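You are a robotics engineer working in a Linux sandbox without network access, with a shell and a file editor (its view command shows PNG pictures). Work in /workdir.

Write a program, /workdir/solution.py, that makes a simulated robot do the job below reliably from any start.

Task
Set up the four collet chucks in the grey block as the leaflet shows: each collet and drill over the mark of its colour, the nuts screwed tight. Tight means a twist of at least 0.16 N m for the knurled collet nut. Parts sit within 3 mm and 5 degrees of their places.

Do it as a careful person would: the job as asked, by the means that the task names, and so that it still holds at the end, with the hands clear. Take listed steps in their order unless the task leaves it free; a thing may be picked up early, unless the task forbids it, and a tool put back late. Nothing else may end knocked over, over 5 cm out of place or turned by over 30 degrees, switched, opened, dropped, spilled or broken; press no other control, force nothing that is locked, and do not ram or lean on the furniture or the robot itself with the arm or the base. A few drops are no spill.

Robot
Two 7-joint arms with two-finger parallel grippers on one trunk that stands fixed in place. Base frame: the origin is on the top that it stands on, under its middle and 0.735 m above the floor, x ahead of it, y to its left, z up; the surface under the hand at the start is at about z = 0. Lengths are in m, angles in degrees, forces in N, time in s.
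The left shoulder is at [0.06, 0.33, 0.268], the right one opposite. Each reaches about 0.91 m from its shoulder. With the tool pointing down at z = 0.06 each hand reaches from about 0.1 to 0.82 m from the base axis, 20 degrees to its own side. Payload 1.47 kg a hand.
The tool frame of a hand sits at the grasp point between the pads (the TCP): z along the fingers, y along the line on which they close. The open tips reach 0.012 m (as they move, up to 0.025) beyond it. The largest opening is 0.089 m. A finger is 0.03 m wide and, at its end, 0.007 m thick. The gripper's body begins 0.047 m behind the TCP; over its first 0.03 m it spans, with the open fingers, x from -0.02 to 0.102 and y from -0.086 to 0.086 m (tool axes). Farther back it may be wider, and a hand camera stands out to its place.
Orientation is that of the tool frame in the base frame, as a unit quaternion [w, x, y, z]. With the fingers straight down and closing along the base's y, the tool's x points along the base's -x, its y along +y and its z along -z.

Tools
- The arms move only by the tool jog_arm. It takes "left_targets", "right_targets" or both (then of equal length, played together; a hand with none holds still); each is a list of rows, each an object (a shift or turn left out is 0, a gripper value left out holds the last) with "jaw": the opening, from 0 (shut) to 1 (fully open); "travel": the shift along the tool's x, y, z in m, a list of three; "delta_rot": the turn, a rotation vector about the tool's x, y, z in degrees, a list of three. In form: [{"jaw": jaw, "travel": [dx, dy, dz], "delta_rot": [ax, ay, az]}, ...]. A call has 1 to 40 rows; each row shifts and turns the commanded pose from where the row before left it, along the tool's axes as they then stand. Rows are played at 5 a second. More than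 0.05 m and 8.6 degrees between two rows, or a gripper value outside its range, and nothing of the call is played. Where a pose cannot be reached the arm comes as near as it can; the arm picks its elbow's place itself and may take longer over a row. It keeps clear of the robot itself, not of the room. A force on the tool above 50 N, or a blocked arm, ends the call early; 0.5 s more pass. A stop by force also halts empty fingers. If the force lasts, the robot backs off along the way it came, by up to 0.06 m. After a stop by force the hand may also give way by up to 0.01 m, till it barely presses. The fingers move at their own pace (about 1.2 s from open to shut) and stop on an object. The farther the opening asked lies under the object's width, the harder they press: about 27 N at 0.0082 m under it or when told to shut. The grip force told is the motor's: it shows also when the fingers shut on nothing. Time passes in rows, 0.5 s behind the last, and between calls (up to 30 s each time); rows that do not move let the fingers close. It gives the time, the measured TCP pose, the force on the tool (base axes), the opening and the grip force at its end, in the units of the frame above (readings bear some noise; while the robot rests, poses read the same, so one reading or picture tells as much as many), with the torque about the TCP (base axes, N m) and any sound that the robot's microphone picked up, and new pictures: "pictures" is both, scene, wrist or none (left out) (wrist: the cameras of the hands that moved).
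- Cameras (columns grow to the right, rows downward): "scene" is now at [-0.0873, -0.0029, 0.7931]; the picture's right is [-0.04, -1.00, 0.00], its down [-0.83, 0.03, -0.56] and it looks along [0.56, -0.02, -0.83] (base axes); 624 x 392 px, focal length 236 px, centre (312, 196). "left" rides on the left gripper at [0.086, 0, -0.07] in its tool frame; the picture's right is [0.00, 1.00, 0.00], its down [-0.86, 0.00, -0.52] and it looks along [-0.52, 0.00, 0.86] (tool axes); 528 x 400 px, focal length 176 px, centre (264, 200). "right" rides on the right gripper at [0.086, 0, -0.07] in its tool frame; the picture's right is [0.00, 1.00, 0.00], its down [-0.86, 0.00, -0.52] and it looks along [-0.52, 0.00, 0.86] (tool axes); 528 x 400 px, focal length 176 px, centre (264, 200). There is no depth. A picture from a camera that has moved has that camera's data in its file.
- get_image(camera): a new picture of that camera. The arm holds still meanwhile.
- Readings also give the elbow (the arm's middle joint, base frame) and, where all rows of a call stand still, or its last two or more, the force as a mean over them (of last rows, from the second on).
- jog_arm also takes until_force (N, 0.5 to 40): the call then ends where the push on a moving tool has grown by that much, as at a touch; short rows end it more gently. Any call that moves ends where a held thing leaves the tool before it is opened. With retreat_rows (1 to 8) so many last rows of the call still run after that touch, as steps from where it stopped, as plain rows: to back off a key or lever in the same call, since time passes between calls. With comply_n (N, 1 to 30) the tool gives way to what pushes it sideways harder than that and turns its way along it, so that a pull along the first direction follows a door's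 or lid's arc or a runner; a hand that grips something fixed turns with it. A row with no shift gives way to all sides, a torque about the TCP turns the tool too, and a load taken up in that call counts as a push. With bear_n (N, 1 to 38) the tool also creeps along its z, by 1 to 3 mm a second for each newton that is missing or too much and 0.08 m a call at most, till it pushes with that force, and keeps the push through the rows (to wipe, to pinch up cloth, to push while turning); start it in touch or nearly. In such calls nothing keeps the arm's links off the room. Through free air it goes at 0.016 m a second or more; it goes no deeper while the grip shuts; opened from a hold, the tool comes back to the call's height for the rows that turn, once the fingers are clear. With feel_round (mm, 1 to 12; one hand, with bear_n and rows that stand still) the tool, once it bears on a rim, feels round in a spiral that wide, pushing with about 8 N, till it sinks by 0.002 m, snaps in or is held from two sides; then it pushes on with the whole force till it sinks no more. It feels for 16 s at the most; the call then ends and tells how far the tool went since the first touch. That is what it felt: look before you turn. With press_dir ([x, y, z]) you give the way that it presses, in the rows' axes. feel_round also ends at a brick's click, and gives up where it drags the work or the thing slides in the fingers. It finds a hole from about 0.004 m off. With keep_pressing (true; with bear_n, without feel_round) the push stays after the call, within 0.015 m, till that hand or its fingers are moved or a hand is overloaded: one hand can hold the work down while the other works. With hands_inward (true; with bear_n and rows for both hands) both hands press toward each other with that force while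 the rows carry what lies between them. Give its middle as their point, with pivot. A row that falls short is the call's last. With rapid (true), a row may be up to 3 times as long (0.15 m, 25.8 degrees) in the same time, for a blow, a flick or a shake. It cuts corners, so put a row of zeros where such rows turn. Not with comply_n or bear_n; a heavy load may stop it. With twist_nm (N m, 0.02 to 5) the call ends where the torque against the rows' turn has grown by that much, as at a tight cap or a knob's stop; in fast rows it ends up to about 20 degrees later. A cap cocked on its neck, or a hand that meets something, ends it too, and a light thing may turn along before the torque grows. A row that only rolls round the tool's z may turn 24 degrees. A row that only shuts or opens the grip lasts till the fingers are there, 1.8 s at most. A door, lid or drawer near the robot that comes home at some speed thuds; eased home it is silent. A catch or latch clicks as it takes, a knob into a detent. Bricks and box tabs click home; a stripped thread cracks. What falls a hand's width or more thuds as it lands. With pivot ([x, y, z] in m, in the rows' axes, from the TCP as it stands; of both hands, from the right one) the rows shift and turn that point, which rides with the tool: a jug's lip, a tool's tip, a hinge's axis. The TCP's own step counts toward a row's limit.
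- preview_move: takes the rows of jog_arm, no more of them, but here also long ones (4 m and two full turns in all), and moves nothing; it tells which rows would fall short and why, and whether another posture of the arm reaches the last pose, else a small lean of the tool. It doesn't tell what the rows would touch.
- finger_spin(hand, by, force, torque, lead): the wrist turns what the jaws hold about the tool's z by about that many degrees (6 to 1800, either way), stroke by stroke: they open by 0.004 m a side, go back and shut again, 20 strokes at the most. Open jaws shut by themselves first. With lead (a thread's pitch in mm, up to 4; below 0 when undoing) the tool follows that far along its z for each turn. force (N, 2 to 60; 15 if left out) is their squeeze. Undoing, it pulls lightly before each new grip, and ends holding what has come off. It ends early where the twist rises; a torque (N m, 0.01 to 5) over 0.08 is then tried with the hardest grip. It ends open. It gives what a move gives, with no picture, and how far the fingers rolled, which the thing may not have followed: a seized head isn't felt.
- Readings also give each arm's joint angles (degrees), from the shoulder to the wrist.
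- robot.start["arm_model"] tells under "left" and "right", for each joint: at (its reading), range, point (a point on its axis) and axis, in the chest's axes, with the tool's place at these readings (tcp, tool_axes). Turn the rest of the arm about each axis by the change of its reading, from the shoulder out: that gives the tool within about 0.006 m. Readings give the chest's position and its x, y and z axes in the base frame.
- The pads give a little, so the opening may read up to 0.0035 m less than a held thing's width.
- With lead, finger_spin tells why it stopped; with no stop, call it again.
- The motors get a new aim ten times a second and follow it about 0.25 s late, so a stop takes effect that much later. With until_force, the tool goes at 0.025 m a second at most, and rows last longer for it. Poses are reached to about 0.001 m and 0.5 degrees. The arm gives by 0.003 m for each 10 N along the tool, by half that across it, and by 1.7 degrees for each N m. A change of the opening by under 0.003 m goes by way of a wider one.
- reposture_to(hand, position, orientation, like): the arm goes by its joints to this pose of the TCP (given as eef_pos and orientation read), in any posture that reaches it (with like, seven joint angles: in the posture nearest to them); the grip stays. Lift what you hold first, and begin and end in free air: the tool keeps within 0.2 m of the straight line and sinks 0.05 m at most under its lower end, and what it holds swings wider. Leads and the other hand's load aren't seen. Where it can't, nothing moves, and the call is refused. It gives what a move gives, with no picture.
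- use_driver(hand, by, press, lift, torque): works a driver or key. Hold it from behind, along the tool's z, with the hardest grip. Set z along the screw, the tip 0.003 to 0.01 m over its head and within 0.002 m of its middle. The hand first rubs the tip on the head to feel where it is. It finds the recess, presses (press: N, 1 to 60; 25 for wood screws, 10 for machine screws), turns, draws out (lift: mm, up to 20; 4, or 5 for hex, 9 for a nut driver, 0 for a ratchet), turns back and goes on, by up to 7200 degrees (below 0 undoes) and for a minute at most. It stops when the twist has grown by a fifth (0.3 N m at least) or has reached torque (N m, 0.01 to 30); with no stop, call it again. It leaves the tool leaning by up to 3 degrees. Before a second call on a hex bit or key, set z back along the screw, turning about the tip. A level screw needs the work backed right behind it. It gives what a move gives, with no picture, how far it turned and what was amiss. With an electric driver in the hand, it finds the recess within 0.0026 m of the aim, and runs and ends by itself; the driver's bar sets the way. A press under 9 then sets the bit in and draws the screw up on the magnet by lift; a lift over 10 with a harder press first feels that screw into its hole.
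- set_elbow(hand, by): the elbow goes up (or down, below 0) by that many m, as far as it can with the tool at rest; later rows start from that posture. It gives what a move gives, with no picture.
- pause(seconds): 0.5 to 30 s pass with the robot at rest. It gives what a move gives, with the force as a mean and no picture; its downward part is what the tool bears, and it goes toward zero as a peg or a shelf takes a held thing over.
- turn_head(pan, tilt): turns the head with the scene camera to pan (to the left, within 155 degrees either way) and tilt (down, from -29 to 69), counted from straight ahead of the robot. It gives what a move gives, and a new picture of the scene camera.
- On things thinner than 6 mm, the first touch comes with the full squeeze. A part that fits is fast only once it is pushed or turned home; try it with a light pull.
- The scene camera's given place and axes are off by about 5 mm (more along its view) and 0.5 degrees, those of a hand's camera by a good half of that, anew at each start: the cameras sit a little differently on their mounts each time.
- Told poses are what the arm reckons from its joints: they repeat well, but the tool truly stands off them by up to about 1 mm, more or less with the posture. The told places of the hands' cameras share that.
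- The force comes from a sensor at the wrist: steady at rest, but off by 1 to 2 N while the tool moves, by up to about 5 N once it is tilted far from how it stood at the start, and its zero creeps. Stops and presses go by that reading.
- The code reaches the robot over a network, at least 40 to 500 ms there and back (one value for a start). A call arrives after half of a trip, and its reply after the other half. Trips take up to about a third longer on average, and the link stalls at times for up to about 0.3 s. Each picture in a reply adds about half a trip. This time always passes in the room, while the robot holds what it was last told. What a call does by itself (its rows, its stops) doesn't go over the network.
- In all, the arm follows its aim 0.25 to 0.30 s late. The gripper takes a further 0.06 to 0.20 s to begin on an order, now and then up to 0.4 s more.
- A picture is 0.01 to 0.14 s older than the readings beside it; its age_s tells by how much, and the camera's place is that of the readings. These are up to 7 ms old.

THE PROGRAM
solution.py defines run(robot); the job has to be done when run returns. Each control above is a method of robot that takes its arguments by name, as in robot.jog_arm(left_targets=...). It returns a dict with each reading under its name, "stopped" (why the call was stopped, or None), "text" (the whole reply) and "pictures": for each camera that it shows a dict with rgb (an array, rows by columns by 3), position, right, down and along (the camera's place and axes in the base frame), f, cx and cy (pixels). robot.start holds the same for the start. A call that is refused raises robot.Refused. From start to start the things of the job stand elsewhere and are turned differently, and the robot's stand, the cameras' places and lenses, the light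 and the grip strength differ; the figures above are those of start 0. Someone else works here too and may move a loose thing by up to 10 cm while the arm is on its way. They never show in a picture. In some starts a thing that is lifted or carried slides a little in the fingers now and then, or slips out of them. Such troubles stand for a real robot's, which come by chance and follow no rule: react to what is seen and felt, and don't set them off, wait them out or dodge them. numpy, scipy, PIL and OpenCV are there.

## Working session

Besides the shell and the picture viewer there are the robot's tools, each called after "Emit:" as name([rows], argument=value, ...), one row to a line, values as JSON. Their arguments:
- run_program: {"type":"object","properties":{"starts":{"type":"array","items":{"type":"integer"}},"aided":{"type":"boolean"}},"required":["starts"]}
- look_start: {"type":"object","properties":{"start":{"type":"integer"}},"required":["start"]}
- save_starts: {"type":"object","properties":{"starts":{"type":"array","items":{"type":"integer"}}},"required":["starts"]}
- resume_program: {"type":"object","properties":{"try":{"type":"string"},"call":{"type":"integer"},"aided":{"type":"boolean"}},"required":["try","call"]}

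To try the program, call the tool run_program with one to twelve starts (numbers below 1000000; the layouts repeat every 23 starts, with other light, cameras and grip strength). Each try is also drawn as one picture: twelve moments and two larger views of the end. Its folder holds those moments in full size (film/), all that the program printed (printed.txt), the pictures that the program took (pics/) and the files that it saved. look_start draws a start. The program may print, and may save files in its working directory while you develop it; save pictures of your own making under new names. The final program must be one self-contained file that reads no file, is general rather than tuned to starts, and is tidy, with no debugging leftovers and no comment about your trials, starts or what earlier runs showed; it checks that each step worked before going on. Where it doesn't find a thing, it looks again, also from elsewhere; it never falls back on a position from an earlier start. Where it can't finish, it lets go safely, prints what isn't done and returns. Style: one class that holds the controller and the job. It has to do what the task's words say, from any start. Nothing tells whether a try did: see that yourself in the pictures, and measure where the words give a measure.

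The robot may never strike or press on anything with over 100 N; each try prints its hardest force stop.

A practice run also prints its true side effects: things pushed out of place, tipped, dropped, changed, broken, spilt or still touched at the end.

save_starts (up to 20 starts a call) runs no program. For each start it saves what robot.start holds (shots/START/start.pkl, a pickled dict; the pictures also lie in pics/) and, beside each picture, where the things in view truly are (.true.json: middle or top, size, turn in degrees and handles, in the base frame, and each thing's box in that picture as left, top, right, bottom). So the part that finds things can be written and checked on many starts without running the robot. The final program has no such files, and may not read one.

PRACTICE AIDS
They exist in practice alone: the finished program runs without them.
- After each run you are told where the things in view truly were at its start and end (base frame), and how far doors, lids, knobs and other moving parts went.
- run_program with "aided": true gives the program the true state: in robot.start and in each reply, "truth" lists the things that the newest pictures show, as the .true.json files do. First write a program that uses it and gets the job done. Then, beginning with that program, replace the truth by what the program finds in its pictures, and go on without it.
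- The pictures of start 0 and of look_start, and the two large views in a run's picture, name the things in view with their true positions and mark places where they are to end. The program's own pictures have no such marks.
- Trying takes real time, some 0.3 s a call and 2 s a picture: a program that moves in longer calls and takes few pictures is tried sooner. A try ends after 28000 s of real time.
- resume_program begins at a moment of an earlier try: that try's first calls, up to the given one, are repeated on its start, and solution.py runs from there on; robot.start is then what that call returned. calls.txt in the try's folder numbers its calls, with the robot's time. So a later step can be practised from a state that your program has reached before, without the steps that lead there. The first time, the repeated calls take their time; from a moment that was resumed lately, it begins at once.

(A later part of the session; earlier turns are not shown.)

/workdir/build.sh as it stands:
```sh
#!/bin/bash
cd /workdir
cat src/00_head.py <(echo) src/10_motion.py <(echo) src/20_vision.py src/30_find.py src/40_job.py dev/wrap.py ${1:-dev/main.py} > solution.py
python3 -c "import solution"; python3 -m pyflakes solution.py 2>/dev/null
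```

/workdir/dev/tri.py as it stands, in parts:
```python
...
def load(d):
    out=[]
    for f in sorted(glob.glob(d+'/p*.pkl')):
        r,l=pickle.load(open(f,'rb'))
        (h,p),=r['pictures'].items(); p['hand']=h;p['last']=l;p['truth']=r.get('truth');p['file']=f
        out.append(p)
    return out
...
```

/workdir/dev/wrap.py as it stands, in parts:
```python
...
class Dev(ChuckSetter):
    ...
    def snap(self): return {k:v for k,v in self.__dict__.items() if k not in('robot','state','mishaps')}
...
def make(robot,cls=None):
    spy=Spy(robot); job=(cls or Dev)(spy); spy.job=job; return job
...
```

Emit:
run_program(starts=[1015,1016,1018,1020,1021], aided=true)

```text
start 1015: the program crashed; ended at 19 s after 7 calls; force stops 0; side effects: none; picture: runs/031_start1015/film.png
truly, at the start (base frame, m): collet chuck middle [0.507, -0.275, 0.048], turned 150.0 degrees; six millimetre collet middle [0.563, 0.285, 0.018], turned 82.0 degrees; six millimetre drill middle [0.373, 0.365, 0.05], turned 97.0 degrees; collet chuck middle [0.522, -0.192, 0.048], turned 100.0 degrees; eight millimetre collet middle [0.51, 0.325, 0.018], turned 86.0 degrees; eight millimetre drill middle [0.364, 0.44, 0.053], turned 97.0 degrees; collet chuck middle [0.428, -0.26, 0.048], turned 180.0 degrees; ten millimetre collet middle [0.468, 0.342, 0.018], turned 92.0 degrees; ten millimetre drill middle [0.378, 0.327, 0.056], turned 97.0 degrees; collet chuck middle [0.443, -0.178, 0.048], turned 45.0 degrees; twelve millimetre collet middle [0.44, 0.27, 0.018], turned 63.0 degrees; twelve millimetre drill middle [0.368, 0.403, 0.059], turned 97.0 degrees; knurled collet nut middle [0.549, -0.096, 0.012], turned -32.0 degrees; knurled collet nut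 middle [0.541, -0.005, 0.012], turned 8.0 degrees; knurled collet nut middle [0.471, 0.158, 0.012], turned 5.0 degrees; knurled collet nut middle [0.555, 0.106, 0.012], turned -39.0 degrees
truly, at the end (base frame, m): collet chuck middle [0.507, -0.275, 0.048], turned 150.0 degrees; six millimetre collet middle [0.563, 0.285, 0.018], turned 82.0 degrees; six millimetre drill middle [0.373, 0.365, 0.05], turned 97.0 degrees; collet chuck middle [0.522, -0.192, 0.048], turned 100.0 degrees; eight millimetre collet middle [0.51, 0.325, 0.018], turned 86.0 degrees; eight millimetre drill middle [0.364, 0.44, 0.053], turned 97.0 degrees; collet chuck middle [0.428, -0.26, 0.048], turned 180.0 degrees; ten millimetre collet middle [0.468, 0.342, 0.018], turned 92.0 degrees; ten millimetre drill middle [0.378, 0.327, 0.056], turned 97.0 degrees; collet chuck middle [0.443, -0.178, 0.048], turned 45.0 degrees; twelve millimetre collet middle [0.44, 0.27, 0.018], turned 63.0 degrees; twelve millimetre drill middle [0.368, 0.403, 0.059], turned 97.0 degrees; knurled collet nut middle [0.549, -0.096, 0.012], turned -32.0 degrees; knurled collet nut middle [0.541, -0.005, 0.012], turned 8.0 degrees; knurled collet nut middle [0.471, 0.158, 0.012], turned 5.0 degrees; knurled collet nut middle [0.555, 0.106, 0.012], turned -39.0 degrees
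Traceback (most recent call last):
  File "solution.py", line 1635, in run
    j=make(robot); j.tighten_all=lambda:None; j.run()
                                              ~~~~~^^
  File "solution.py", line 1568, in run
    self.get_bearings()
    ~~~~~~~~~~~~~~~~~^^
  File "solution.py", line 1553, in get_bearings
    self.find_block()
    ~~~~~~~~~~~~~~~^^
  File "solution.py", line 727, in find_block
    view = self.look("left")
  File "solution.py", line 1612, in look
    pickle.dump(dict(hand=hand,tag=st,call=self.robot.n,pic=dict(r['pictures'][hand]),truth=r.get('truth',[]),state={k:v for k,v in self.state.items() if k not in('pictures','truth','text')},mount=self.mount[hand],block=self.block,self=self.snap()),open('v%03d.pkl'%self.count,'wb'))
    ~~~~~~~~~~~^^^^^^^^^^^^^^^^^^^^^^^^^^^^^^^^^^^^^^^^^^^^^^^^^^^^^^^^^^^^^^^^^^^^^^^^^^^^^^^^^^^^^^^^^^^^^^^^^^^^^^^^^^^^^^^^^^^^^^^^^^^^^^^^^^^^^^^^^^^^^^^^^^^^^^^^^^^^^^^^^^^^^^^^^^^^^^^^^^^^^^^^^^^^^^^^^^^^^^^^^^^^^^^^^^^^^^^^^^^^^^^^^^^^^^^^^^^^^^^^^^^^^^^^^^^^^^^^^^^^^^^^^^^^
AttributeError: Can't get local object 'run.<locals>.<lambda>'

start 1016: the program crashed; ended at 17 s after 7 calls; force stops 0; side effects: none; picture: runs/031_start1016/film.png
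truly, at the start (base frame, m): collet chuck middle [0.49, -0.284, 0.048], turned 160.0 degrees; six millimetre collet middle [0.563, 0.228, 0.018], turned 80.0 degrees; six millimetre drill middle [0.364, 0.339, 0.05], turned 112.0 degrees; collet chuck middle [0.49, -0.2, 0.048], turned 110.0 degrees; eight millimetre collet middle [0.459, 0.354, 0.018], turned 97.0 degrees; eight millimetre drill middle [0.336, 0.409, 0.053], turned 112.0 degrees; collet chuck middle [0.41, -0.285, 0.048], turned -170.0 degrees; ten millimetre collet middle [0.531, 0.392, 0.018], turned 114.0 degrees; ten millimetre drill middle [0.379, 0.303, 0.056], turned 112.0 degrees; collet chuck middle [0.41, -0.201, 0.048], turned 55.0 degrees; twelve millimetre collet middle [0.393, 0.227, 0.018], turned 106.0 degrees; twelve millimetre drill middle [0.35, 0.374, 0.059], turned 112.0 degrees; knurled collet nut middle [0.489, -0.101, 0.012], turned -19.0 degrees; knurled collet nut middle [0.511, -0.019, 0.012], turned 26.0 degrees; knurled collet nut middle [0.524, 0.057, 0.012], turned 0.0 degrees; knurled collet nut middle [0.466, 0.216, 0.012], turned -15.0 degrees
truly, at the end (base frame, m): collet chuck middle [0.49, -0.284, 0.048], turned 160.0 degrees; six millimetre collet middle [0.563, 0.228, 0.018], turned 80.0 degrees; six millimetre drill middle [0.364, 0.339, 0.05], turned 112.0 degrees; collet chuck middle [0.49, -0.2, 0.048], turned 110.0 degrees; eight millimetre collet middle [0.459, 0.354, 0.018], turned 97.0 degrees; eight millimetre drill middle [0.336, 0.409, 0.053], turned 112.0 degrees; collet chuck middle [0.41, -0.285, 0.048], turned -170.0 degrees; ten millimetre collet middle [0.531, 0.392, 0.018], turned 114.0 degrees; ten millimetre drill middle [0.379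, 0.303, 0.056], turned 112.0 degrees; collet chuck middle [0.41, -0.201, 0.048], turned 55.0 degrees; twelve millimetre collet middle [0.393, 0.227, 0.018], turned 106.0 degrees; twelve millimetre drill middle [0.35, 0.374, 0.059], turned 112.0 degrees; knurled collet nut middle [0.489, -0.101, 0.012], turned -19.0 degrees; knurled collet nut middle [0.511, -0.019, 0.012], turned 26.0 degrees; knurled collet nut middle [0.524, 0.057, 0.012], turned 0.0 degrees; knurled collet nut middle [0.466, 0.216, 0.012], turned -15.0 degrees
Traceback (most recent call last):
  File "solution.py", line 1635, in run
    j=make(robot); j.tighten_all=lambda:None; j.run()
                                              ~~~~~^^
  File "solution.py", line 1568, in run
    self.get_bearings()
    ~~~~~~~~~~~~~~~~~^^
  File "solution.py", line 1553, in get_bearings
    self.find_block()
    ~~~~~~~~~~~~~~~^^
  File "solution.py", line 727, in find_block
    view = self.look("left")
  File "solution.py", line 1612, in look
    pickle.dump(dict(hand=hand,tag=st,call=self.robot.n,pic=dict(r['pictures'][hand]),truth=r.get('truth',[]),state={k:v for k,v in self.state.items() if k not in('pictures','truth','text')},mount=self.mount[hand],block=self.block,self=self.snap()),open('v%03d.pkl'%self.count,'wb'))
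    ~~~~~~~~~~~^^^^^^^^^^^^^^^^^^^^^^^^^^^^^^^^^^^^^^^^^^^^^^^^^^^^^^^^^^^^^^^^^^^^^^^^^^^^^^^^^^^^^^^^^^^^^^^^^^^^^^^^^^^^^^^^^^^^^^^^^^^^^^^^^^^^^^^^^^^^^^^^^^^^^^^^^^^^^^^^^^^^^^^^^^^^^^^^^^^^^^^^^^^^^^^^^^^^^^^^^^^^^^^^^^^^^^^^^^^^^^^^^^^^^^^^^^^^^^^^^^^^^^^^^^^^^^^^^^^^^^^^^^^^
AttributeError: Can't get local object 'run.<locals>.<lambda>'

start 1018: the program crashed; ended at 18 s after 7 calls; force stops 0; side effects: none; picture: runs/031_start1018/film.png
truly, at the start (base frame, m): collet chuck middle [0.402, -0.358, 0.048], turned 128.0 degrees; six millimetre collet middle [0.569, 0.262, 0.018], turned 114.0 degrees; six millimetre drill middle [0.282, 0.352, 0.05], turned 78.0 degrees; collet chuck middle [0.446, -0.287, 0.048], turned 78.0 degrees; eight millimetre collet middle [0.488, 0.389, 0.018], turned 107.0 degrees; eight millimetre drill middle [0.297, 0.427, 0.053], turned 78.0 degrees; collet chuck middle [0.334, -0.316, 0.048], turned 158.0 degrees; ten millimetre collet middle [0.419, 0.44, 0.018], turned 119.0 degrees; ten millimetre drill middle [0.274, 0.315, 0.056], turned 78.0 degrees; collet chuck middle [0.378, -0.245, 0.048], turned 23.0 degrees; twelve millimetre collet middle [0.468, 0.336, 0.018], turned 108.0 degrees; twelve millimetre drill middle [0.29, 0.389, 0.059], turned 78.0 degrees; knurled collet nut middle [0.526, -0.114, 0.012], turned 18.0 degrees; knurled collet nut middle [0.505, -0.033, 0.012], turned 14.0 degrees; knurled collet nut middle [0.549, 0.092, 0.012], turned 10.0 degrees; knurled collet nut middle [0.427, 0.243, 0.012], turned -8.0 degrees
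truly, at the end (base frame, m): collet chuck middle [0.402, -0.358, 0.048], turned 128.0 degrees; six millimetre collet middle [0.569, 0.262, 0.018], turned 114.0 degrees; six millimetre drill middle [0.282, 0.352, 0.05], turned 78.0 degrees; collet chuck middle [0.446, -0.287, 0.048], turned 78.0 degrees; eight millimetre collet middle [0.488, 0.389, 0.018], turned 107.0 degrees; eight millimetre drill middle [0.297, 0.427, 0.053], turned 78.0 degrees; collet chuck middle [0.334, -0.316, 0.048], turned 158.0 degrees; ten millimetre collet middle [0.419, 0.44, 0.018], turned 119.0 degrees; ten millimetre drill middle [0.274, 0.315, 0.056], turned 78.0 degrees; collet chuck middle [0.378, -0.245, 0.048], turned 23.0 degrees; twelve millimetre collet middle [0.468, 0.336, 0.018], turned 108.0 degrees; twelve millimetre drill middle [0.29, 0.389, 0.059], turned 78.0 degrees; knurled collet nut middle [0.526, -0.114, 0.012], turned 18.0 degrees; knurled collet nut middle [0.505, -0.033, 0.012], turned 14.0 degrees; knurled collet nut middle [0.549, 0.092, 0.012], turned 10.0 degrees; knurled collet nut middle [0.427, 0.243, 0.012], turned -8.0 degrees
Traceback (most recent call last):
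  File "solution.py", line 1635, in run
    j=make(robot); j.tighten_all=lambda:None; j.run()
                                              ~~~~~^^
  File "solution.py", line 1568, in run
    self.get_bearings()
    ~~~~~~~~~~~~~~~~~^^
  File "solution.py", line 1553, in get_bearings
    self.find_block()
    ~~~~~~~~~~~~~~~^^
  File "solution.py", line 727, in find_block
    view = self.look("left")
  File "solution.py", line 1612, in look
    pickle.dump(dict(hand=hand,tag=st,call=self.robot.n,pic=dict(r['pictures'][hand]),truth=r.get('truth',[]),state={k:v for k,v in self.state.items() if k not in('pictures','truth','text')},mount=self.mount[hand],block=self.block,self=self.snap()),open('v%03d.pkl'%self.count,'wb'))
    ~~~~~~~~~~~^^^^^^^^^^^^^^^^^^^^^^^^^^^^^^^^^^^^^^^^^^^^^^^^^^^^^^^^^^^^^^^^^^^^^^^^^^^^^^^^^^^^^^^^^^^^^^^^^^^^^^^^^^^^^^^^^^^^^^^^^^^^^^^^^^^^^^^^^^^^^^^^^^^^^^^^^^^^^^^^^^^^^^^^^^^^^^^^^^^^^^^^^^^^^^^^^^^^^^^^^^^^^^^^^^^^^^^^^^^^^^^^^^^^^^^^^^^^^^^^^^^^^^^^^^^^^^^^^^^^^^^^^^^^
AttributeError: Can't get local object 'run.<locals>.<lambda>'

start 1020: the program crashed; ended at 21 s after 7 calls; force stops 0; side effects: none; picture: runs/031_start1020/film.png
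truly, at the start (base frame, m): collet chuck middle [0.542, -0.267, 0.048], turned 168.0 degrees; six millimetre collet middle [0.549, 0.306, 0.018], turned 67.0 degrees; six millimetre drill middle [0.253, 0.342, 0.05], turned 71.0 degrees; collet chuck middle [0.53, -0.184, 0.048], turned 118.0 degrees; eight millimetre collet middle [0.419, 0.363, 0.018], turned 52.0 degrees; eight millimetre drill middle [0.278, 0.414, 0.053], turned 71.0 degrees; collet chuck middle [0.463, -0.279, 0.048], turned -162.0 degrees; ten millimetre collet middle [0.441, 0.413, 0.018], turned 108.0 degrees; ten millimetre drill middle [0.24, 0.306, 0.056], turned 71.0 degrees; collet chuck middle [0.451, -0.196, 0.048], turned 63.0 degrees; twelve millimetre collet middle [0.431, 0.294, 0.018], turned 64.0 degrees; twelve millimetre drill middle [0.265, 0.378, 0.059], turned 71.0 degrees; knurled collet nut middle [0.542, -0.092, 0.012], turned -14.0 degrees; knurled collet nut middle [0.471, 0.007, 0.012], turned -26.0 degrees; knurled collet nut middle [0.544, 0.037, 0.012], turned -28.0 degrees; knurled collet nut middle [0.557, 0.116, 0.012], turned -10.0 degrees
truly, at the end (base frame, m): collet chuck middle [0.542, -0.267, 0.048], turned 168.0 degrees; six millimetre collet middle [0.549, 0.306, 0.018], turned 67.0 degrees; six millimetre drill middle [0.253, 0.342, 0.05], turned 71.0 degrees; collet chuck middle [0.53, -0.184, 0.048], turned 118.0 degrees; eight millimetre collet middle [0.419, 0.363, 0.018], turned 52.0 degrees; eight millimetre drill middle [0.278, 0.414, 0.053], turned 71.0 degrees; collet chuck middle [0.463, -0.279, 0.048], turned -162.0 degrees; ten millimetre collet middle [0.441, 0.413, 0.018], turned 108.0 degrees; ten millimetre drill middle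 [0.24, 0.306, 0.056], turned 71.0 degrees; collet chuck middle [0.451, -0.196, 0.048], turned 63.0 degrees; twelve millimetre collet middle [0.431, 0.294, 0.018], turned 64.0 degrees; twelve millimetre drill middle [0.265, 0.378, 0.059], turned 71.0 degrees; knurled collet nut middle [0.542, -0.092, 0.012], turned -14.0 degrees; knurled collet nut middle [0.471, 0.007, 0.012], turned -26.0 degrees; knurled collet nut middle [0.544, 0.037, 0.012], turned -28.0 degrees; knurled collet nut middle [0.557, 0.116, 0.012], turned -10.0 degrees
Traceback (most recent call last):
  File "solution.py", line 1635, in run
    j=make(robot); j.tighten_all=lambda:None; j.run()
                                              ~~~~~^^
  File "solution.py", line 1568, in run
    self.get_bearings()
    ~~~~~~~~~~~~~~~~~^^
  File "solution.py", line 1553, in get_bearings
    self.find_block()
    ~~~~~~~~~~~~~~~^^
  File "solution.py", line 727, in find_block
    view = self.look("left")
  File "solution.py", line 1612, in look
    pickle.dump(dict(hand=hand,tag=st,call=self.robot.n,pic=dict(r['pictures'][hand]),truth=r.get('truth',[]),state={k:v for k,v in self.state.items() if k not in('pictures','truth','text')},mount=self.mount[hand],block=self.block,self=self.snap()),open('v%03d.pkl'%self.count,'wb'))
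    ~~~~~~~~~~~^^^^^^^^^^^^^^^^^^^^^^^^^^^^^^^^^^^^^^^^^^^^^^^^^^^^^^^^^^^^^^^^^^^^^^^^^^^^^^^^^^^^^^^^^^^^^^^^^^^^^^^^^^^^^^^^^^^^^^^^^^^^^^^^^^^^^^^^^^^^^^^^^^^^^^^^^^^^^^^^^^^^^^^^^^^^^^^^^^^^^^^^^^^^^^^^^^^^^^^^^^^^^^^^^^^^^^^^^^^^^^^^^^^^^^^^^^^^^^^^^^^^^^^^^^^^^^^^^^^^^^^^^^^^
AttributeError: Can't get local object 'run.<locals>.<lambda>'

start 1021: the program crashed; ended at 18 s after 7 calls; force stops 0; side effects: none; picture: runs/031_start1021/film.png
truly, at the start (base frame, m): collet chuck middle [0.45, -0.371, 0.048], turned -169.0 degrees; six millimetre collet middle [0.566, 0.156, 0.018], turned 66.0 degrees; six millimetre drill middle [0.357, 0.194, 0.05], turned 84.0 degrees; collet chuck middle [0.408, -0.298, 0.048], turned 141.0 degrees; eight millimetre collet middle [0.432, 0.324, 0.018], turned 100.0 degrees; eight millimetre drill middle [0.365, 0.27, 0.053], turned 84.0 degrees; collet chuck middle [0.382, -0.411, 0.048], turned -139.0 degrees; ten millimetre collet middle [0.498, 0.334, 0.018], turned 110.0 degrees; ten millimetre drill middle [0.353, 0.157, 0.056], turned 84.0 degrees; collet chuck middle [0.339, -0.339, 0.048], turned 86.0 degrees; twelve millimetre collet middle [0.512, 0.11, 0.018], turned 54.0 degrees; twelve millimetre drill middle [0.361, 0.232, 0.059], turned 84.0 degrees; knurled collet nut middle [0.536, -0.172, 0.012], turned -20.0 degrees; knurled collet nut middle [0.467, -0.157, 0.012], turned -11.0 degrees; knurled collet nut middle [0.532, -0.076, 0.012], turned -28.0 degrees; knurled collet nut middle [0.512, 0.012, 0.012], turned -8.0 degrees
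truly, at the end (base frame, m): collet chuck middle [0.45, -0.371, 0.048], turned -169.0 degrees; six millimetre collet middle [0.566, 0.156, 0.018], turned 66.0 degrees; six millimetre drill middle [0.357, 0.194, 0.05], turned 84.0 degrees; collet chuck middle [0.408, -0.298, 0.048], turned 141.0 degrees; eight millimetre collet middle [0.432, 0.324, 0.018], turned 100.0 degrees; eight millimetre drill middle [0.365, 0.27, 0.053], turned 84.0 degrees; collet chuck middle [0.382, -0.411, 0.048], turned -139.0 degrees; ten millimetre collet middle [0.498, 0.334, 0.018], turned 110.0 degrees; ten millimetre drill middle [0.353, 0.157, 0.056], turned 84.0 degrees; collet chuck middle [0.339, -0.339, 0.048], turned 86.0 degrees; twelve millimetre collet middle [0.512, 0.11, 0.018], turned 54.0 degrees; twelve millimetre drill middle [0.361, 0.232, 0.059], turned 84.0 degrees; knurled collet nut middle [0.536, -0.172, 0.012], turned -20.0 degrees; knurled collet nut middle [0.467, -0.157, 0.012], turned -11.0 degrees; knurled collet nut middle [0.532, -0.076, 0.012], turned -28.0 degrees; knurled collet nut middle [0.512, 0.012, 0.012], turned -8.0 degrees
Traceback (most recent call last):
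  File "solution.py", line 1635, in run
    j=make(robot); j.tighten_all=lambda:None; j.run()
                                              ~~~~~^^
  File "solution.py", line 1568, in run
    self.get_bearings()
    ~~~~~~~~~~~~~~~~~^^
  File "solution.py", line 1553, in get_bearings
    self.find_block()
    ~~~~~~~~~~~~~~~^^
  File "solution.py", line 727, in find_block
    view = self.look("left")
  File "solution.py", line 1612, in look
    pickle.dump(dict(hand=hand,tag=st,call=self.robot.n,pic=dict(r['pictures'][hand]),truth=r.get('truth',[]),state={k:v for k,v in self.state.items() if k not in('pictures','truth','text')},mount=self.mount[hand],block=self.block,self=self.snap()),open('v%03d.pkl'%self.count,'wb'))
    ~~~~~~~~~~~^^^^^^^^^^^^^^^^^^^^^^^^^^^^^^^^^^^^^^^^^^^^^^^^^^^^^^^^^^^^^^^^^^^^^^^^^^^^^^^^^^^^^^^^^^^^^^^^^^^^^^^^^^^^^^^^^^^^^^^^^^^^^^^^^^^^^^^^^^^^^^^^^^^^^^^^^^^^^^^^^^^^^^^^^^^^^^^^^^^^^^^^^^^^^^^^^^^^^^^^^^^^^^^^^^^^^^^^^^^^^^^^^^^^^^^^^^^^^^^^^^^^^^^^^^^^^^^^^^^^^^^^^^^^
AttributeError: Can't get local object 'run.<locals>.<lambda>'
```

```bash
cd /workdir && cat > dev/m_notight.py <<'E'
Dev.tighten_all=lambda self:None
def run(robot):
    make(robot).run()
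E
./build.sh dev/m_notight.py; python3 - <<'E'
import pickle,solution
class R:
    start=pickle.load(open('shots/0/start.pkl','rb'))
    class Refused(Exception): pass
j=solution.make(R()); print(len(pickle.dumps(j.snap())))
E
```

```text
1006
```

Emit:
run_program(starts=[1015,1016,1018,1020], aided=true)

```text
start 1015: the program ran to its end; ended at 947 s after 531 calls; force stops 0; side effects: none; picture: runs/032_start1015/film.png
truly, at the start (base frame, m): collet chuck middle [0.507, -0.275, 0.048], turned 150.0 degrees; six millimetre collet middle [0.563, 0.285, 0.018], turned 82.0 degrees; six millimetre drill middle [0.373, 0.365, 0.05], turned 97.0 degrees; collet chuck middle [0.522, -0.192, 0.048], turned 100.0 degrees; eight millimetre collet middle [0.51, 0.325, 0.018], turned 86.0 degrees; eight millimetre drill middle [0.364, 0.44, 0.053], turned 97.0 degrees; collet chuck middle [0.428, -0.26, 0.048], turned 180.0 degrees; ten millimetre collet middle [0.468, 0.342, 0.018], turned 92.0 degrees; ten millimetre drill middle [0.378, 0.327, 0.056], turned 97.0 degrees; collet chuck middle [0.443, -0.178, 0.048], turned 45.0 degrees; twelve millimetre collet middle [0.44, 0.27, 0.018], turned 63.0 degrees; twelve millimetre drill middle [0.368, 0.403, 0.059], turned 97.0 degrees; knurled collet nut middle [0.549, -0.096, 0.012], turned -32.0 degrees; knurled collet nut middle [0.541, -0.005, 0.012], turned 8.0 degrees; knurled collet nut middle [0.471, 0.158, 0.012], turned 5.0 degrees; knurled collet nut middle [0.555, 0.106, 0.012], turned -39.0 degrees
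truly, at the end (base frame, m): collet chuck middle [0.41, -0.073, 0.049], turned 91.0 degrees; six millimetre collet middle [0.41, -0.072, 0.088], turned 91.0 degrees; six millimetre drill middle [0.41, -0.072, 0.115], turned -5.0 degrees; collet chuck middle [0.41, 0.077, 0.049], turned 89.0 degrees; eight millimetre collet middle [0.41, 0.002, 0.088], turned 97.0 degrees; eight millimetre drill middle [0.409, 0.003, 0.118], turned 137.0 degrees; collet chuck middle [0.41, 0.002, 0.049], turned -90.0 degrees; ten millimetre collet middle [0.41, 0.078, 0.088], turned 107.0 degrees; ten millimetre drill middle [0.409, 0.078, 0.121], turned 106.0 degrees; collet chuck middle [0.41, 0.152, 0.049], turned 90.0 degrees; twelve millimetre collet middle [0.41, 0.153, 0.088], turned 77.0 degrees; twelve millimetre drill middle [0.409, 0.153, 0.124], turned 107.0 degrees; knurled collet nut middle [0.41, -0.073, 0.098], turned -44.0 degrees; knurled collet nut middle [0.41, 0.002, 0.098], turned 76.0 degrees; knurled collet nut middle [0.41, 0.152, 0.098], turned 5.0 degrees; knurled collet nut middle [0.41, 0.077, 0.098], turned -29.0 degrees
The chuck for the yellow mark: it did not go into its seat
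The drill for the red mark: it did not go into its seat
The drill for the red mark: it is no longer where it was seen
Not done: the nut at the red mark is not tight; the nut at the yellow mark is not tight; the nut at the green mark is not tight; the nut at the blue mark is not tight.

start 1016: the program ran to its end; ended at 1821 s after 1095 calls; force stops 0; side effects: none; picture: runs/032_start1016/film.png
truly, at the start (base frame, m): collet chuck middle [0.49, -0.284, 0.048], turned 160.0 degrees; six millimetre collet middle [0.563, 0.228, 0.018], turned 80.0 degrees; six millimetre drill middle [0.364, 0.339, 0.05], turned 112.0 degrees; collet chuck middle [0.49, -0.2, 0.048], turned 110.0 degrees; eight millimetre collet middle [0.459, 0.354, 0.018], turned 97.0 degrees; eight millimetre drill middle [0.336, 0.409, 0.053], turned 112.0 degrees; collet chuck middle [0.41, -0.285, 0.048], turned -170.0 degrees; ten millimetre collet middle [0.531, 0.392, 0.018], turned 114.0 degrees; ten millimetre drill middle [0.379, 0.303, 0.056], turned 112.0 degrees; collet chuck middle [0.41, -0.201, 0.048], turned 55.0 degrees; twelve millimetre collet middle [0.393, 0.227, 0.018], turned 106.0 degrees; twelve millimetre drill middle [0.35, 0.374, 0.059], turned 112.0 degrees; knurled collet nut middle [0.489, -0.101, 0.012], turned -19.0 degrees; knurled collet nut middle [0.511, -0.019, 0.012], turned 26.0 degrees; knurled collet nut middle [0.524, 0.057, 0.012], turned 0.0 degrees; knurled collet nut middle [0.466, 0.216, 0.012], turned -15.0 degrees
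truly, at the end (base frame, m): collet chuck middle [0.41, 0.003, 0.049], turned 90.0 degrees; six millimetre collet middle [0.409, -0.073, 0.088], turned 90.0 degrees; six millimetre drill middle [0.409, -0.073, 0.115], turned 140.0 degrees; collet chuck middle [0.41, 0.152, 0.049], turned 90.0 degrees; eight millimetre collet middle [0.41, 0.363, 0.012], turned 67.0 degrees; eight millimetre drill middle [0.335, 0.409, 0.053], turned 112.0 degrees; collet chuck middle [0.41, -0.073, 0.049], turned -91.0 degrees; ten millimetre drill middle [0.41, 0.077, 0.121], turned 122.0 degrees; collet chuck middle [0.41, 0.078, 0.049], turned 91.0 degrees; twelve millimetre collet middle [0.41, 0.152, 0.088], turned 179.0 degrees; twelve millimetre drill middle [0.364, 0.096, 0.006], turned -2.0 degrees; knurled collet nut middle [0.489, -0.101, 0.012], turned -19.0 degrees; knurled collet nut middle [0.511, -0.019, 0.012], turned 26.0 degrees; knurled collet nut middle [0.41, -0.073, 0.098], turned -50.0 degrees; knurled collet nut middle [0.41, 0.078, 0.098], turned -25.0 degrees; chuck board middle [0.45, -0.243, 0.017], turned 90.0 degrees
The collet for the yellow mark: stopped in row 8 (left hand): the held thing left the tool; the commanded pose is now the measured one
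The collet for the yellow mark: stopped in row 1 (left hand): the held thing left the tool; the commanded pose is now the measured one
The collet for the yellow mark: the fingers did not close on it
The collet for the yellow mark: it is no longer where it was seen
The collet for the yellow mark: it is no longer where it was seen
The collet for the yellow mark: it is no longer where it was seen
The collet for the yellow mark: the fingers did not close on it
The collet for the yellow mark: the fingers did not close on it
The collet for the yellow mark: it is no longer where it was seen
The collet for the yellow mark: it is no longer where it was seen
The drill for the blue mark: it does not sit in its seat
The drill for the blue mark: it was not found
The drill for the blue mark: it was not found
The collet for the yellow mark: it is no longer where it was seen
The collet for the yellow mark: it is no longer where it was seen
The collet for the yellow mark: it is no longer where it was seen
The collet for the yellow mark: it is no longer where it was seen
The collet for the yellow mark: it is no longer where it was seen
The collet for the yellow mark: it is no longer where it was seen
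The collet for the yellow mark: it is no longer where it was seen
The collet for the yellow mark: it is no longer where it was seen
The collet for the yellow mark: it is no longer where it was seen
The collet for the yellow mark: it is no longer where it was seen
The collet for the yellow mark: the fingers did not close on it
The collet for the yellow mark: it is no longer where it was seen
The drill for the blue mark: it was not found
The drill for the blue mark: it was not found
Not done: the collet at the yellow mark is not set; the drill at the yellow mark is not set; the drill at the blue mark is not set; the nut at the yellow mark is not set; the nut at the blue mark is not set; the nut at the red mark is not tight; the nut at the yellow mark is not tight; the nut at the green mark is not tight; the nut at the blue mark is not tight.

start 1018: the program ran to its end; ended at 748 s after 479 calls; force stops 0; side effects: none; picture: runs/032_start1018/film.png
truly, at the start (base frame, m): collet chuck middle [0.402, -0.358, 0.048], turned 128.0 degrees; six millimetre collet middle [0.569, 0.262, 0.018], turned 114.0 degrees; six millimetre drill middle [0.282, 0.352, 0.05], turned 78.0 degrees; collet chuck middle [0.446, -0.287, 0.048], turned 78.0 degrees; eight millimetre collet middle [0.488, 0.389, 0.018], turned 107.0 degrees; eight millimetre drill middle [0.297, 0.427, 0.053], turned 78.0 degrees; collet chuck middle [0.334, -0.316, 0.048], turned 158.0 degrees; ten millimetre collet middle [0.419, 0.44, 0.018], turned 119.0 degrees; ten millimetre drill middle [0.274, 0.315, 0.056], turned 78.0 degrees; collet chuck middle [0.378, -0.245, 0.048], turned 23.0 degrees; twelve millimetre collet middle [0.468, 0.336, 0.018], turned 108.0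 degrees; twelve millimetre drill middle [0.29, 0.389, 0.059], turned 78.0 degrees; knurled collet nut middle [0.526, -0.114, 0.012], turned 18.0 degrees; knurled collet nut middle [0.505, -0.033, 0.012], turned 14.0 degrees; knurled collet nut middle [0.549, 0.092, 0.012], turned 10.0 degrees; knurled collet nut middle [0.427, 0.243, 0.012], turned -8.0 degrees
truly, at the end (base frame, m): collet chuck middle [0.41, -0.072, 0.049], turned 91.0 degrees; six millimetre collet middle [0.41, -0.072, 0.088], turned 133.0 degrees; six millimetre drill middle [0.409, -0.072, 0.115], turned 89.0 degrees; collet chuck middle [0.41, 0.078, 0.049], turned 89.0 degrees; eight millimetre collet middle [0.409, 0.003, 0.088], turned 105.0 degrees; eight millimetre drill middle [0.409, 0.003, 0.118], turned 58.0 degrees; collet chuck middle [0.41, 0.003, 0.049], turned 90.0 degrees; ten millimetre collet middle [0.41, 0.078, 0.088], turned 131.0 degrees; ten millimetre drill middle [0.41, 0.078, 0.121], turned 89.0 degrees; collet chuck middle [0.41, 0.153, 0.049], turned 90.0 degrees; twelve millimetre collet middle [0.41, 0.153, 0.088], turned 172.0 degrees; twelve millimetre drill middle [0.409, 0.153, 0.124], turned 88.0 degrees; knurled collet nut middle [0.41, -0.072, 0.098], turned 9.0 degrees; knurled collet nut middle [0.41, 0.003, 0.098], turned 75.0 degrees; knurled collet nut middle [0.41, 0.078, 0.098], turned -60.0 degrees; knurled collet nut middle [0.41, 0.153, 0.098], turned -38.0 degrees
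The collet for the yellow mark: stopped in row 8 (left hand): the held thing left the tool; the commanded pose is now the measured one
The drill for the red mark: it is no longer where it was seen
The drill for the red mark: it is no longer where it was seen
The drill for the red mark: it is no longer where it was seen
The drill for the red mark: it is no longer where it was seen
Not done: the nut at the red mark is not tight; the nut at the yellow mark is not tight; the nut at the green mark is not tight; the nut at the blue mark is not tight.

start 1020: the program ran to its end; ended at 1025 s after 548 calls; force stops 0; side effects: none; picture: runs/032_start1020/film.png
truly, at the start (base frame, m): collet chuck middle [0.542, -0.267, 0.048], turned 168.0 degrees; six millimetre collet middle [0.549, 0.306, 0.018], turned 67.0 degrees; six millimetre drill middle [0.253, 0.342, 0.05], turned 71.0 degrees; collet chuck middle [0.53, -0.184, 0.048], turned 118.0 degrees; eight millimetre collet middle [0.419, 0.363, 0.018], turned 52.0 degrees; eight millimetre drill middle [0.278, 0.414, 0.053], turned 71.0 degrees; collet chuck middle [0.463, -0.279, 0.048], turned -162.0 degrees; ten millimetre collet middle [0.441, 0.413, 0.018], turned 108.0 degrees; ten millimetre drill middle [0.24, 0.306, 0.056], turned 71.0 degrees; collet chuck middle [0.451, -0.196, 0.048], turned 63.0 degrees; twelve millimetre collet middle [0.431, 0.294, 0.018], turned 64.0 degrees; twelve millimetre drill middle [0.265, 0.378, 0.059], turned 71.0 degrees; knurled collet nut middle [0.542, -0.092, 0.012], turned -14.0 degrees; knurled collet nut middle [0.471, 0.007, 0.012], turned -26.0 degrees; knurled collet nut middle [0.544, 0.037, 0.012], turned -28.0 degrees; knurled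 collet nut middle [0.557, 0.116, 0.012], turned -10.0 degrees
truly, at the end (base frame, m): collet chuck middle [0.41, 0.002, 0.049], turned 90.0 degrees; six millimetre collet middle [0.41, -0.072, 0.088], turned 73.0 degrees; six millimetre drill middle [0.409, -0.072, 0.115], turned 80.0 degrees; collet chuck middle [0.41, 0.152, 0.049], turned 90.0 degrees; eight millimetre collet middle [0.409, 0.002, 0.088], turned 123.0 degrees; eight millimetre drill middle [0.409, 0.002, 0.118], turned 63.0 degrees; collet chuck middle [0.41, -0.073, 0.049], turned 89.0 degrees; ten millimetre collet middle [0.409, 0.077, 0.088], turned 120.0 degrees; ten millimetre drill middle [0.409, 0.077, 0.121], turned 79.0 degrees; collet chuck middle [0.41, 0.077, 0.049], turned 90.0 degrees; twelve millimetre collet middle [0.409, 0.152, 0.088], turned 77.0 degrees; twelve millimetre drill middle [0.409, 0.152, 0.124], turned 79.0 degrees; knurled collet nut middle [0.41, -0.073, 0.098], turned 51.0 degrees; knurled collet nut middle [0.41, 0.002, 0.098], turned -26.0 degrees; knurled collet nut middle [0.41, 0.077, 0.098], turned -98.0 degrees; knurled collet nut middle [0.41, 0.152, 0.098], turned -1.0 degrees
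The chuck for the red mark: it does not sit in its seat
The chuck for the red mark: it is no longer where it was seen
The collet for the yellow mark: stopped in row 1 (left hand): the held thing left the tool; the commanded pose is now the measured one
The drill for the red mark: it is no longer where it was seen
The drill for the red mark: it is no longer where it was seen
The drill for the red mark: it is no longer where it was seen
The drill for the red mark: it is no longer where it was seen
Not done: the nut at the red mark is not tight; the nut at the yellow mark is not tight; the nut at the green mark is not tight; the nut at the blue mark is not tight.
```

```bash
cd /workdir; cat > dev/lg.sh <<'E'
#!/bin/bash
# run from to
awk -v a=$2 -v b=$3 '$1>=a && $1<=b' /workdir/runs/$1/log.txt | grep -v -E "blobs" | sed -e "s/\['set_all.*//" -e 's/RuntimeError: //' -e 's/; the commanded.*//' | awk '{ if ($3=="sight") {buf[n++]=$0; next} if ($3=="spot"||$3=="stock") n=0; for(i=0;i<n;i++) print buf[i]; n=0; print }' | cut -c1-${4:-170}
E
chmod +x dev/lg.sh; grep -n TROUBLE runs/032_start10{15,18,20}/log.txt | cut -c1-100
```

```text
runs/032_start1015/log.txt:54: 132  210.6 TROUBLE RuntimeError: it did not go into its seat ['set_al
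runs/032_start1015/log.txt:152: 340  561.9 TROUBLE RuntimeError: it did not go into its seat ['set_a
runs/032_start1015/log.txt:171: 378  646.3 TROUBLE RuntimeError: it is no longer where it was seen [
runs/032_start1018/log.txt:61: 160  247.9 TROUBLE RuntimeError: stopped in row 8 (left hand): the he
runs/032_start1018/log.txt:118: 281  438.2 TROUBLE RuntimeError: it is no longer where it was seen [
runs/032_start1018/log.txt:129: 297  456.4 TROUBLE RuntimeError: it is no longer where it was seen [
runs/032_start1018/log.txt:140: 313  476.5 TROUBLE RuntimeError: it is no longer where it was seen [
runs/032_start1018/log.txt:151: 329  494.4 TROUBLE RuntimeError: it is no longer where it was seen [
runs/032_start1020/log.txt:51: 125  232.5 TROUBLE RuntimeError: it does not sit in its seat ['set_al
runs/032_start1020/log.txt:75: 170  327.5 TROUBLE RuntimeError: it is no longer where it was seen ['
runs/032_start1020/log.txt:119: 260  480.6 TROUBLE RuntimeError: stopped in row 1 (left hand): the h
runs/032_start1020/log.txt:164: 357  659.5 TROUBLE RuntimeError: it is no longer where it was seen [
runs/032_start1020/log.txt:172: 372  681.5 TROUBLE RuntimeError: it is no longer where it was seen [
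runs/032_start1020/log.txt:180: 387  705.9 TROUBLE RuntimeError: it is no longer where it was seen [
runs/032_start1020/log.txt:188: 402  727.8 TROUBLE RuntimeError: it is no longer where it was seen [
```

```bash
cd /workdir && dev/lg.sh 032_start1018 270 300; dev/lg.sh 032_start1020 350 375; echo; dev/lg.sh 032_start1015 90 160; echo;  dev/lg.sh 032_start1015 270 400 | awk 'NR<14 || NR>28'; echo; dev/lg.sh 032_start1020 100 200
```

```text
 270  424.8 held collet -0.46 0.43 0.0 0.91
 272  429.6 lowered collet blue [0.0, 0.0] 0.0 74.12 [-0.2, -0.4, 0.6]
 275  431.9 in_seat collet blue [0.0, 0.0, -0.9] 0.9 65.0 0.71 err [0.4, 0.8, -1.2] tilt 0 yaw 171.0
 275  431.9 == bring drill red v069
 281  438.2 sight drill red [0.2, 1.0, 0.0] 0.65 24.0 0.0 err [0.3, 1.5, -0.0] tilt 0 yaw 78.0
 281  438.2 TROUBLE it is no longer where it was seen 
 282  440.1 == recovered v070
 292  449.0 spot drill red [(0.82, 34)]
 292  449.0 stock 0.81 {} []
 292  449.0 == bring drill red v074
 297  456.4 sight drill red [0.1, 0.8, 0.0] 0.71 27.0 0.0 err [0.2, 1.6, 0.0] tilt 0 yaw 78.0
 297  456.4 TROUBLE it is no longer where it was seen 
 298  458.3 == recovered v075
 352  651.9 in_seat collet blue [0.0, 0.1, -0.5] 0.96 68.0 0.71 err [-0.3, -0.8, -0.8] tilt 0 yaw 76.0
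 352  651.9 == bring drill red v093
 357  659.5 sight drill red [-3.2, 0.9, 0.0] 0.6 3.0 0.0
 357  659.5 TROUBLE it is no longer where it was seen 
 358  662.0 == recovered v094
 368  674.3 spot drill red [(0.82, 27)]
 368  674.3 stock 0.34 {} []
 368  674.3 == bring drill red v098
 372  681.5 sight drill red [4.6, 1.6, 0.0] 0.66 23.0 0.0
 372  681.5 TROUBLE it is no longer where it was seen 
 373  683.9 == recovered v099

  90  145.0 picked chuck right [523.0, -193.0, 65.0, 200.0, 0.0] slant 0.14 30.4 [17.3, 9.5, -0.9, 122.6, 0.1, 47.8, -3.4]
  93  149.8 held chuck -0.58 0.77 -3.68 0.88
  95  157.5 lowered chuck green [0.0, 0.0] 0.0 6.44 [0.1, 0.2, -2.5]
  97  160.3 == bring chuck yellow v029
 101  165.5 sight chuck None [0.1, 0.2, -0.0] 0.9 172.0 1.0 err [0.7, -1.1, -0.1] tilt 0 yaw 180.0
 103  168.5 sight chuck None [-0.1, 0.1, -0.1] 0.89 228.0 1.0 err [0.5, -1.0, -0.2] tilt 0 yaw 180.0
 105  172.4 picked chuck right [429.0, -261.0, 65.0, 230.0, 0.0] slant 0.04 30.7 [13.0, -9.7, -2.4, 145.2, -0.6, 44.4, -39.1]
 109  178.4 held chuck -1.18 0.48 2.94 0.9
 112  185.6 held chuck -1.11 1.37 0.01 0.84
 112  185.6 lowered chuck yellow [0.0, 0.0] 0.0 10.31 [0.0, 0.7, -3.9]
 116  190.2 held chuck -0.89 1.26 0.96 0.78
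 116  190.2 lowered chuck yellow [0.0, 0.0] 2.5 11.01 [0.0, -0.4, -2.7]
 120  195.0 held chuck -1.04 0.85 -0.05 0.87
 120  195.0 lowered chuck yellow [0.0, 0.0] -2.5 10.11 [0.3, 0.2, -4.2]
 124  200.0 held chuck -0.97 0.76 -0.25 0.85
 124  200.0 lowered chuck yellow [0.0, 0.0] 5 11.21 [0.1, -0.2, -2.6]
 128  205.1 held chuck -1.1 1.06 0.07 0.78
 128  205.1 lowered chuck yellow [0.0, 0.0] -5 11.11 [-0.1, -0.1, -2.9]
 132  210.6 held chuck -1.41 0.75 1.67 0.77
 132  210.6 lowered chuck yellow [0.0, 0.0] 8 12.11 [0.1, -0.1, -2.7]
 132  210.6 TROUBLE it did not go into its seat 
 132  210.6 put down [429.0, -261.0, 65.0, 230.0, 0.0]
 138  227.7 == recovered v038
 148  237.8 spot chuck None [(0.4, 59), (0.36, 54), (0.28, 56), (0.27, 52), (0.26, 50), (0.26, 50)]
 148  237.8 spot chuck None [(0.43, 44), (0.39, 39), (0.35, 48), (0.34, 44), (0.32, 37), (0.32, 36)]
 148  237.8 stock 24.43 {('chuck', None): 1} []
 152  269.0 leaflet 11.5

 270  467.9 held collet -0.44 0.33 0.0 0.83
 272  473.3 lowered collet blue [0.0, 0.0] 0.0 74.57 [-0.2, 0.5, 0.7]
 275  475.9 in_seat collet blue [0.0, -0.0, -0.8] 0.87 62.0 0.65 err [0.0, 0.4, -1.1] tilt 0 yaw 77.0
 275  475.9 == bring drill red v069
 281  484.0 sight drill red [-0.2, 0.1, -0.0] 0.72 33.0 0.18 err [0.6, 0.5, -0.0] tilt 0 yaw 97.0
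 283  487.5 sight drill red [-0.2, -0.3, -0.0] 0.69 54.0 0.4 err [0.5, 0.1, -0.0] tilt 0 yaw 97.0
 285  491.1 picked drill left [374.0, 365.0, 60.0, 140.0, 0.0] slant 0.01 6.0 [-5.1, -21.1, -1.3, 156.3, -0.7, 44.8, -45.7]
 289  499.5 held drill -0.63 2.97 -0.0 0.69
 292  503.6 wider [0.37, 0.01, -0.12, 0.0, -0.0, -0.0] 0.67
 292  503.6 held drill 0.45 0.01 -0.0 0.64
 292  503.6 lowered drill red [0.0, 0.0] 0.0 105.42 [0.4, 0.6, 0.6]
 296  508.9 held drill 1.23 0.09 -0.0 0.72
 296  508.9 lowered drill red [0.0, 0.0] 0.0 105.32 [0.5, 0.4, 0.8]
 324  541.0 wider [0.38, -0.07, 0.15, -0.0, -0.0, -0.22] 0.63
 324  541.0 held drill 0.39 -0.07 -0.0 0.63
 324  541.0 lowered drill red [-2.0, -2.0] 0.0 107.0 [0.3, 0.9, 0.8]
 328  545.9 held drill -1.09 -0.0 -0.0 0.71
 328  545.9 lowered drill red [2.0, -2.0] 0.0 107.0 [0.0, 0.5, 0.7]
 332  550.0 wider [-0.76, -0.15, 0.29, -0.0, -0.0, -0.07] 0.63
 332  550.0 held drill -0.91 -0.07 -0.0 0.65
 332  550.0 lowered drill red [4.4, 0.0] 0.0 106.4 [0.2, 0.5, 0.2]
 336  555.7 wider [0.71, -0.02, 0.01, 0.0, -0.0, -0.03] 0.6
 336  555.7 held drill 0.92 -1.05 0.0 0.6
 336  555.7 lowered drill red [-4.4, 0.0] 0.0 106.7 [0.3, 0.8, 0.8]
 340  561.9 wider [1.45, -0.0, 0.11, -0.0, -0.0, 0.04] 0.63
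 340  561.9 held drill 1.27 1.96 -0.0 0.62
 340  561.9 lowered drill red [6.5, 0.0] 0.0 94.1 [-0.2, 0.8, 1.2]
 340  561.9 TROUBLE it did not go into its seat 
 340  561.9 put down [374.0, 365.0, 60.0, 140.0, 0.0]
 347  580.7 == recovered v085
 357  592.7 spot drill red [(0.2, 12)]
 357  592.7 spot drill red [(0.67, 62), (0.66, 61)]
 357  592.7 stock 4.78 {} [('drill', 'red', [489.0, 405.0, 4.0], [-0.0, -1.0, -0.0])]
 357  592.7 == bring drill red v089
 363  610.2 sight drill red [-1.1, -86.9, -0.1] 0.56 69.0 0.28 err [-3.1, 2.4, 1.4] tilt 90 yaw -1.0
 367  621.3 sight drill red [6.7, 88.2, 0.1] 0.61 76.0 0.56 err [1.2, 0.7, 1.2] tilt 90 yaw -1.0
 371  632.0 sight drill red [-6.9, -87.8, -0.4] 0.63 78.0 0.43 err [-1.2, 2.7, 1.1] tilt 90 yaw -1.0
 375  642.9 sight drill red [1.2, 1.7, 0.0] 0.48 60.0 0.62 err [-0.9, 4.5, 1.1] tilt 90 yaw -1.0
 378  646.3 sight drill red [2.6, 85.8, -0.3] 0.43 60.0 0.54 err [-1.3, 0.3, 0.8] tilt 90 yaw -1.0
 378  646.3 TROUBLE it is no longer where it was seen 
 379  650.4 == recovered v094
 390  667.1 spot drill red [(0.19, 9)]
 390  667.1 spot drill red [(0.61, 48), (0.61, 48)]
 390  667.1 stock 2.98 {} [('drill', 'red', [492.0, 405.0, 4.0], [0.01, -1.0, 0.0])]
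 390  667.1 == bring drill red v098

 100  185.3 sight chuck None [0.1, -0.2, -0.1] 0.88 218.0 1.0 err [0.5, -0.2, -0.5] tilt 0 yaw 168.0
 102  189.6 picked chuck right [542.0, -267.0, 65.0, 230.0, 0.0] slant -0.01 31.7 [10.5, 10.1, -3.2, 121.8, 0.7, 48.1, -43.1]
 104  193.7 held chuck 1.14 0.14 -0.13 0.92
 106  201.3 lowered chuck yellow [0.0, 0.0] 0.0 5.58 [-1.9, -2.4, 2.7]
 108  204.8 == bring chuck red v032
 112  209.7 sight chuck None [-0.2, -0.3, 0.0] 0.74 139.0 1.0 err [0.1, -0.2, -0.3] tilt 0 yaw -162.0
 114  213.2 sight chuck None [-0.2, -0.2, 0.0] 0.8 198.0 1.0 err [-0.1, -0.3, -0.3] tilt 0 yaw -162.0
 116  217.2 picked chuck right [463.0, -279.0, 65.0, 150.0, 0.0] slant 0.18 30.5 [12.6, -3.9, -5.3, 138.9, -0.7, 44.7, 37.9]
 117  217.2    > jog_arm stopped in row 12 (right hand): the held thing left the tool
 120  224.2 in_seat chuck None [-0.0, 0.0, -4.2] 0.26 32.0 1.0 err [0.0, -75.1, -4.2] tilt 0 yaw 90.0
 123  229.2 in_seat chuck None [0.0, -0.0, -4.1] 0.22 22.0 1.0 err [0.0, -75.3, -4.1] tilt 0 yaw 90.0
 125  232.5 in_seat chuck None [0.0, -0.0, -4.5] 0.26 26.0 1.0 err [-0.1, -75.0, -4.5] tilt 0 yaw 90.0
 125  232.5 TROUBLE it does not sit in its seat 
 125  232.5 == recovered v037
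 134  243.7 spot chuck None [(0.36, 77), (0.33, 72), (0.25, 41), (0.22, 37), (0.22, 35), (0.19, 30)]
 134  243.7 spot chuck None [(0.84, 121), (0.81, 118), (0.45, 55), (0.34, 44), (0.33, 40), (0.31, 37)]
 134  243.7 stock 19.27 {} [('chuck', None, [407.0, -225.0, 6.0], [-0.76, 0.53, 0.37])]
 134  243.7 == bring chuck red v041
 140  274.4 sight chuck None [0.3, 0.0, -0.2] 0.93 151.0 1.0 err [0.2, -0.3, -1.6] tilt 69 yaw 112.0
 143  279.1 sight chuck None [-0.5, -0.3, 0.3] 0.85 187.0 1.0 err [-0.3, -0.5, -1.4] tilt 69 yaw 112.0
 148  287.3 wider [-6.43, -47.23, 0.15, 0.64, 3.27, 0.03] 0.73
 148  287.3 held chuck -6.43 -47.23 0.64 0.73
 148  287.3 picked chuck right [355.0, -189.0, 82.0, 145.0, 0.0] slant 9.17 30.7 [22.0, -21.3, 3.8, 152.4, 1.5, 48.9, 59.5]
 148  287.3 put down [370.0, -260.0, 77.0, 113.0, 9.0]
 162  315.0 stock 0.32 {} []
 162  315.0 == bring chuck red v048
 167  323.0 sight chuck None [-1.2, -0.5, 0.1] 0.58 118.0 1.0 err [-2.9, 0.4, -6.5] tilt 0 yaw 98.0
 170  327.5 sight chuck None [-1.2, -0.1, 0.1] 0.41 111.0 1.0 err [-4.0, 0.2, -6.4] tilt 0 yaw 98.0
 170  327.5 TROUBLE it is no longer where it was seen 
 171  330.7 == recovered v050
 181  342.0 spot chuck None [(0.53, 79), (0.52, 77), (0.27, 52), (0.25, 50), (0.25, 46), (0.2, 37)]
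 181  342.0 stock 1.98 {} []
 181  342.0 == bring chuck red v054
 186  350.9 sight chuck None [1.5, 0.1, -0.0] 0.87 166.0 1.0 err [3.2, 1.3, 4.7] tilt 0 yaw 98.0
 189  355.5 sight chuck None [1.8, 0.5, -0.1] 0.64 161.0 1.0 err [5.0, 1.8, 4.5] tilt 0 yaw 98.0
 192  360.7 picked chuck right [374.0, -254.0, 65.0, 190.0, 0.0] slant 0.07 31.7 [12.9, -20.1, 0.6, 154.6, 0.4, 45.5, 3.1]
 196  366.5 held chuck -1.13 -8.1 1.74 0.66
 199  370.5 held chuck -0.21 -0.04 0.81 0.68
```

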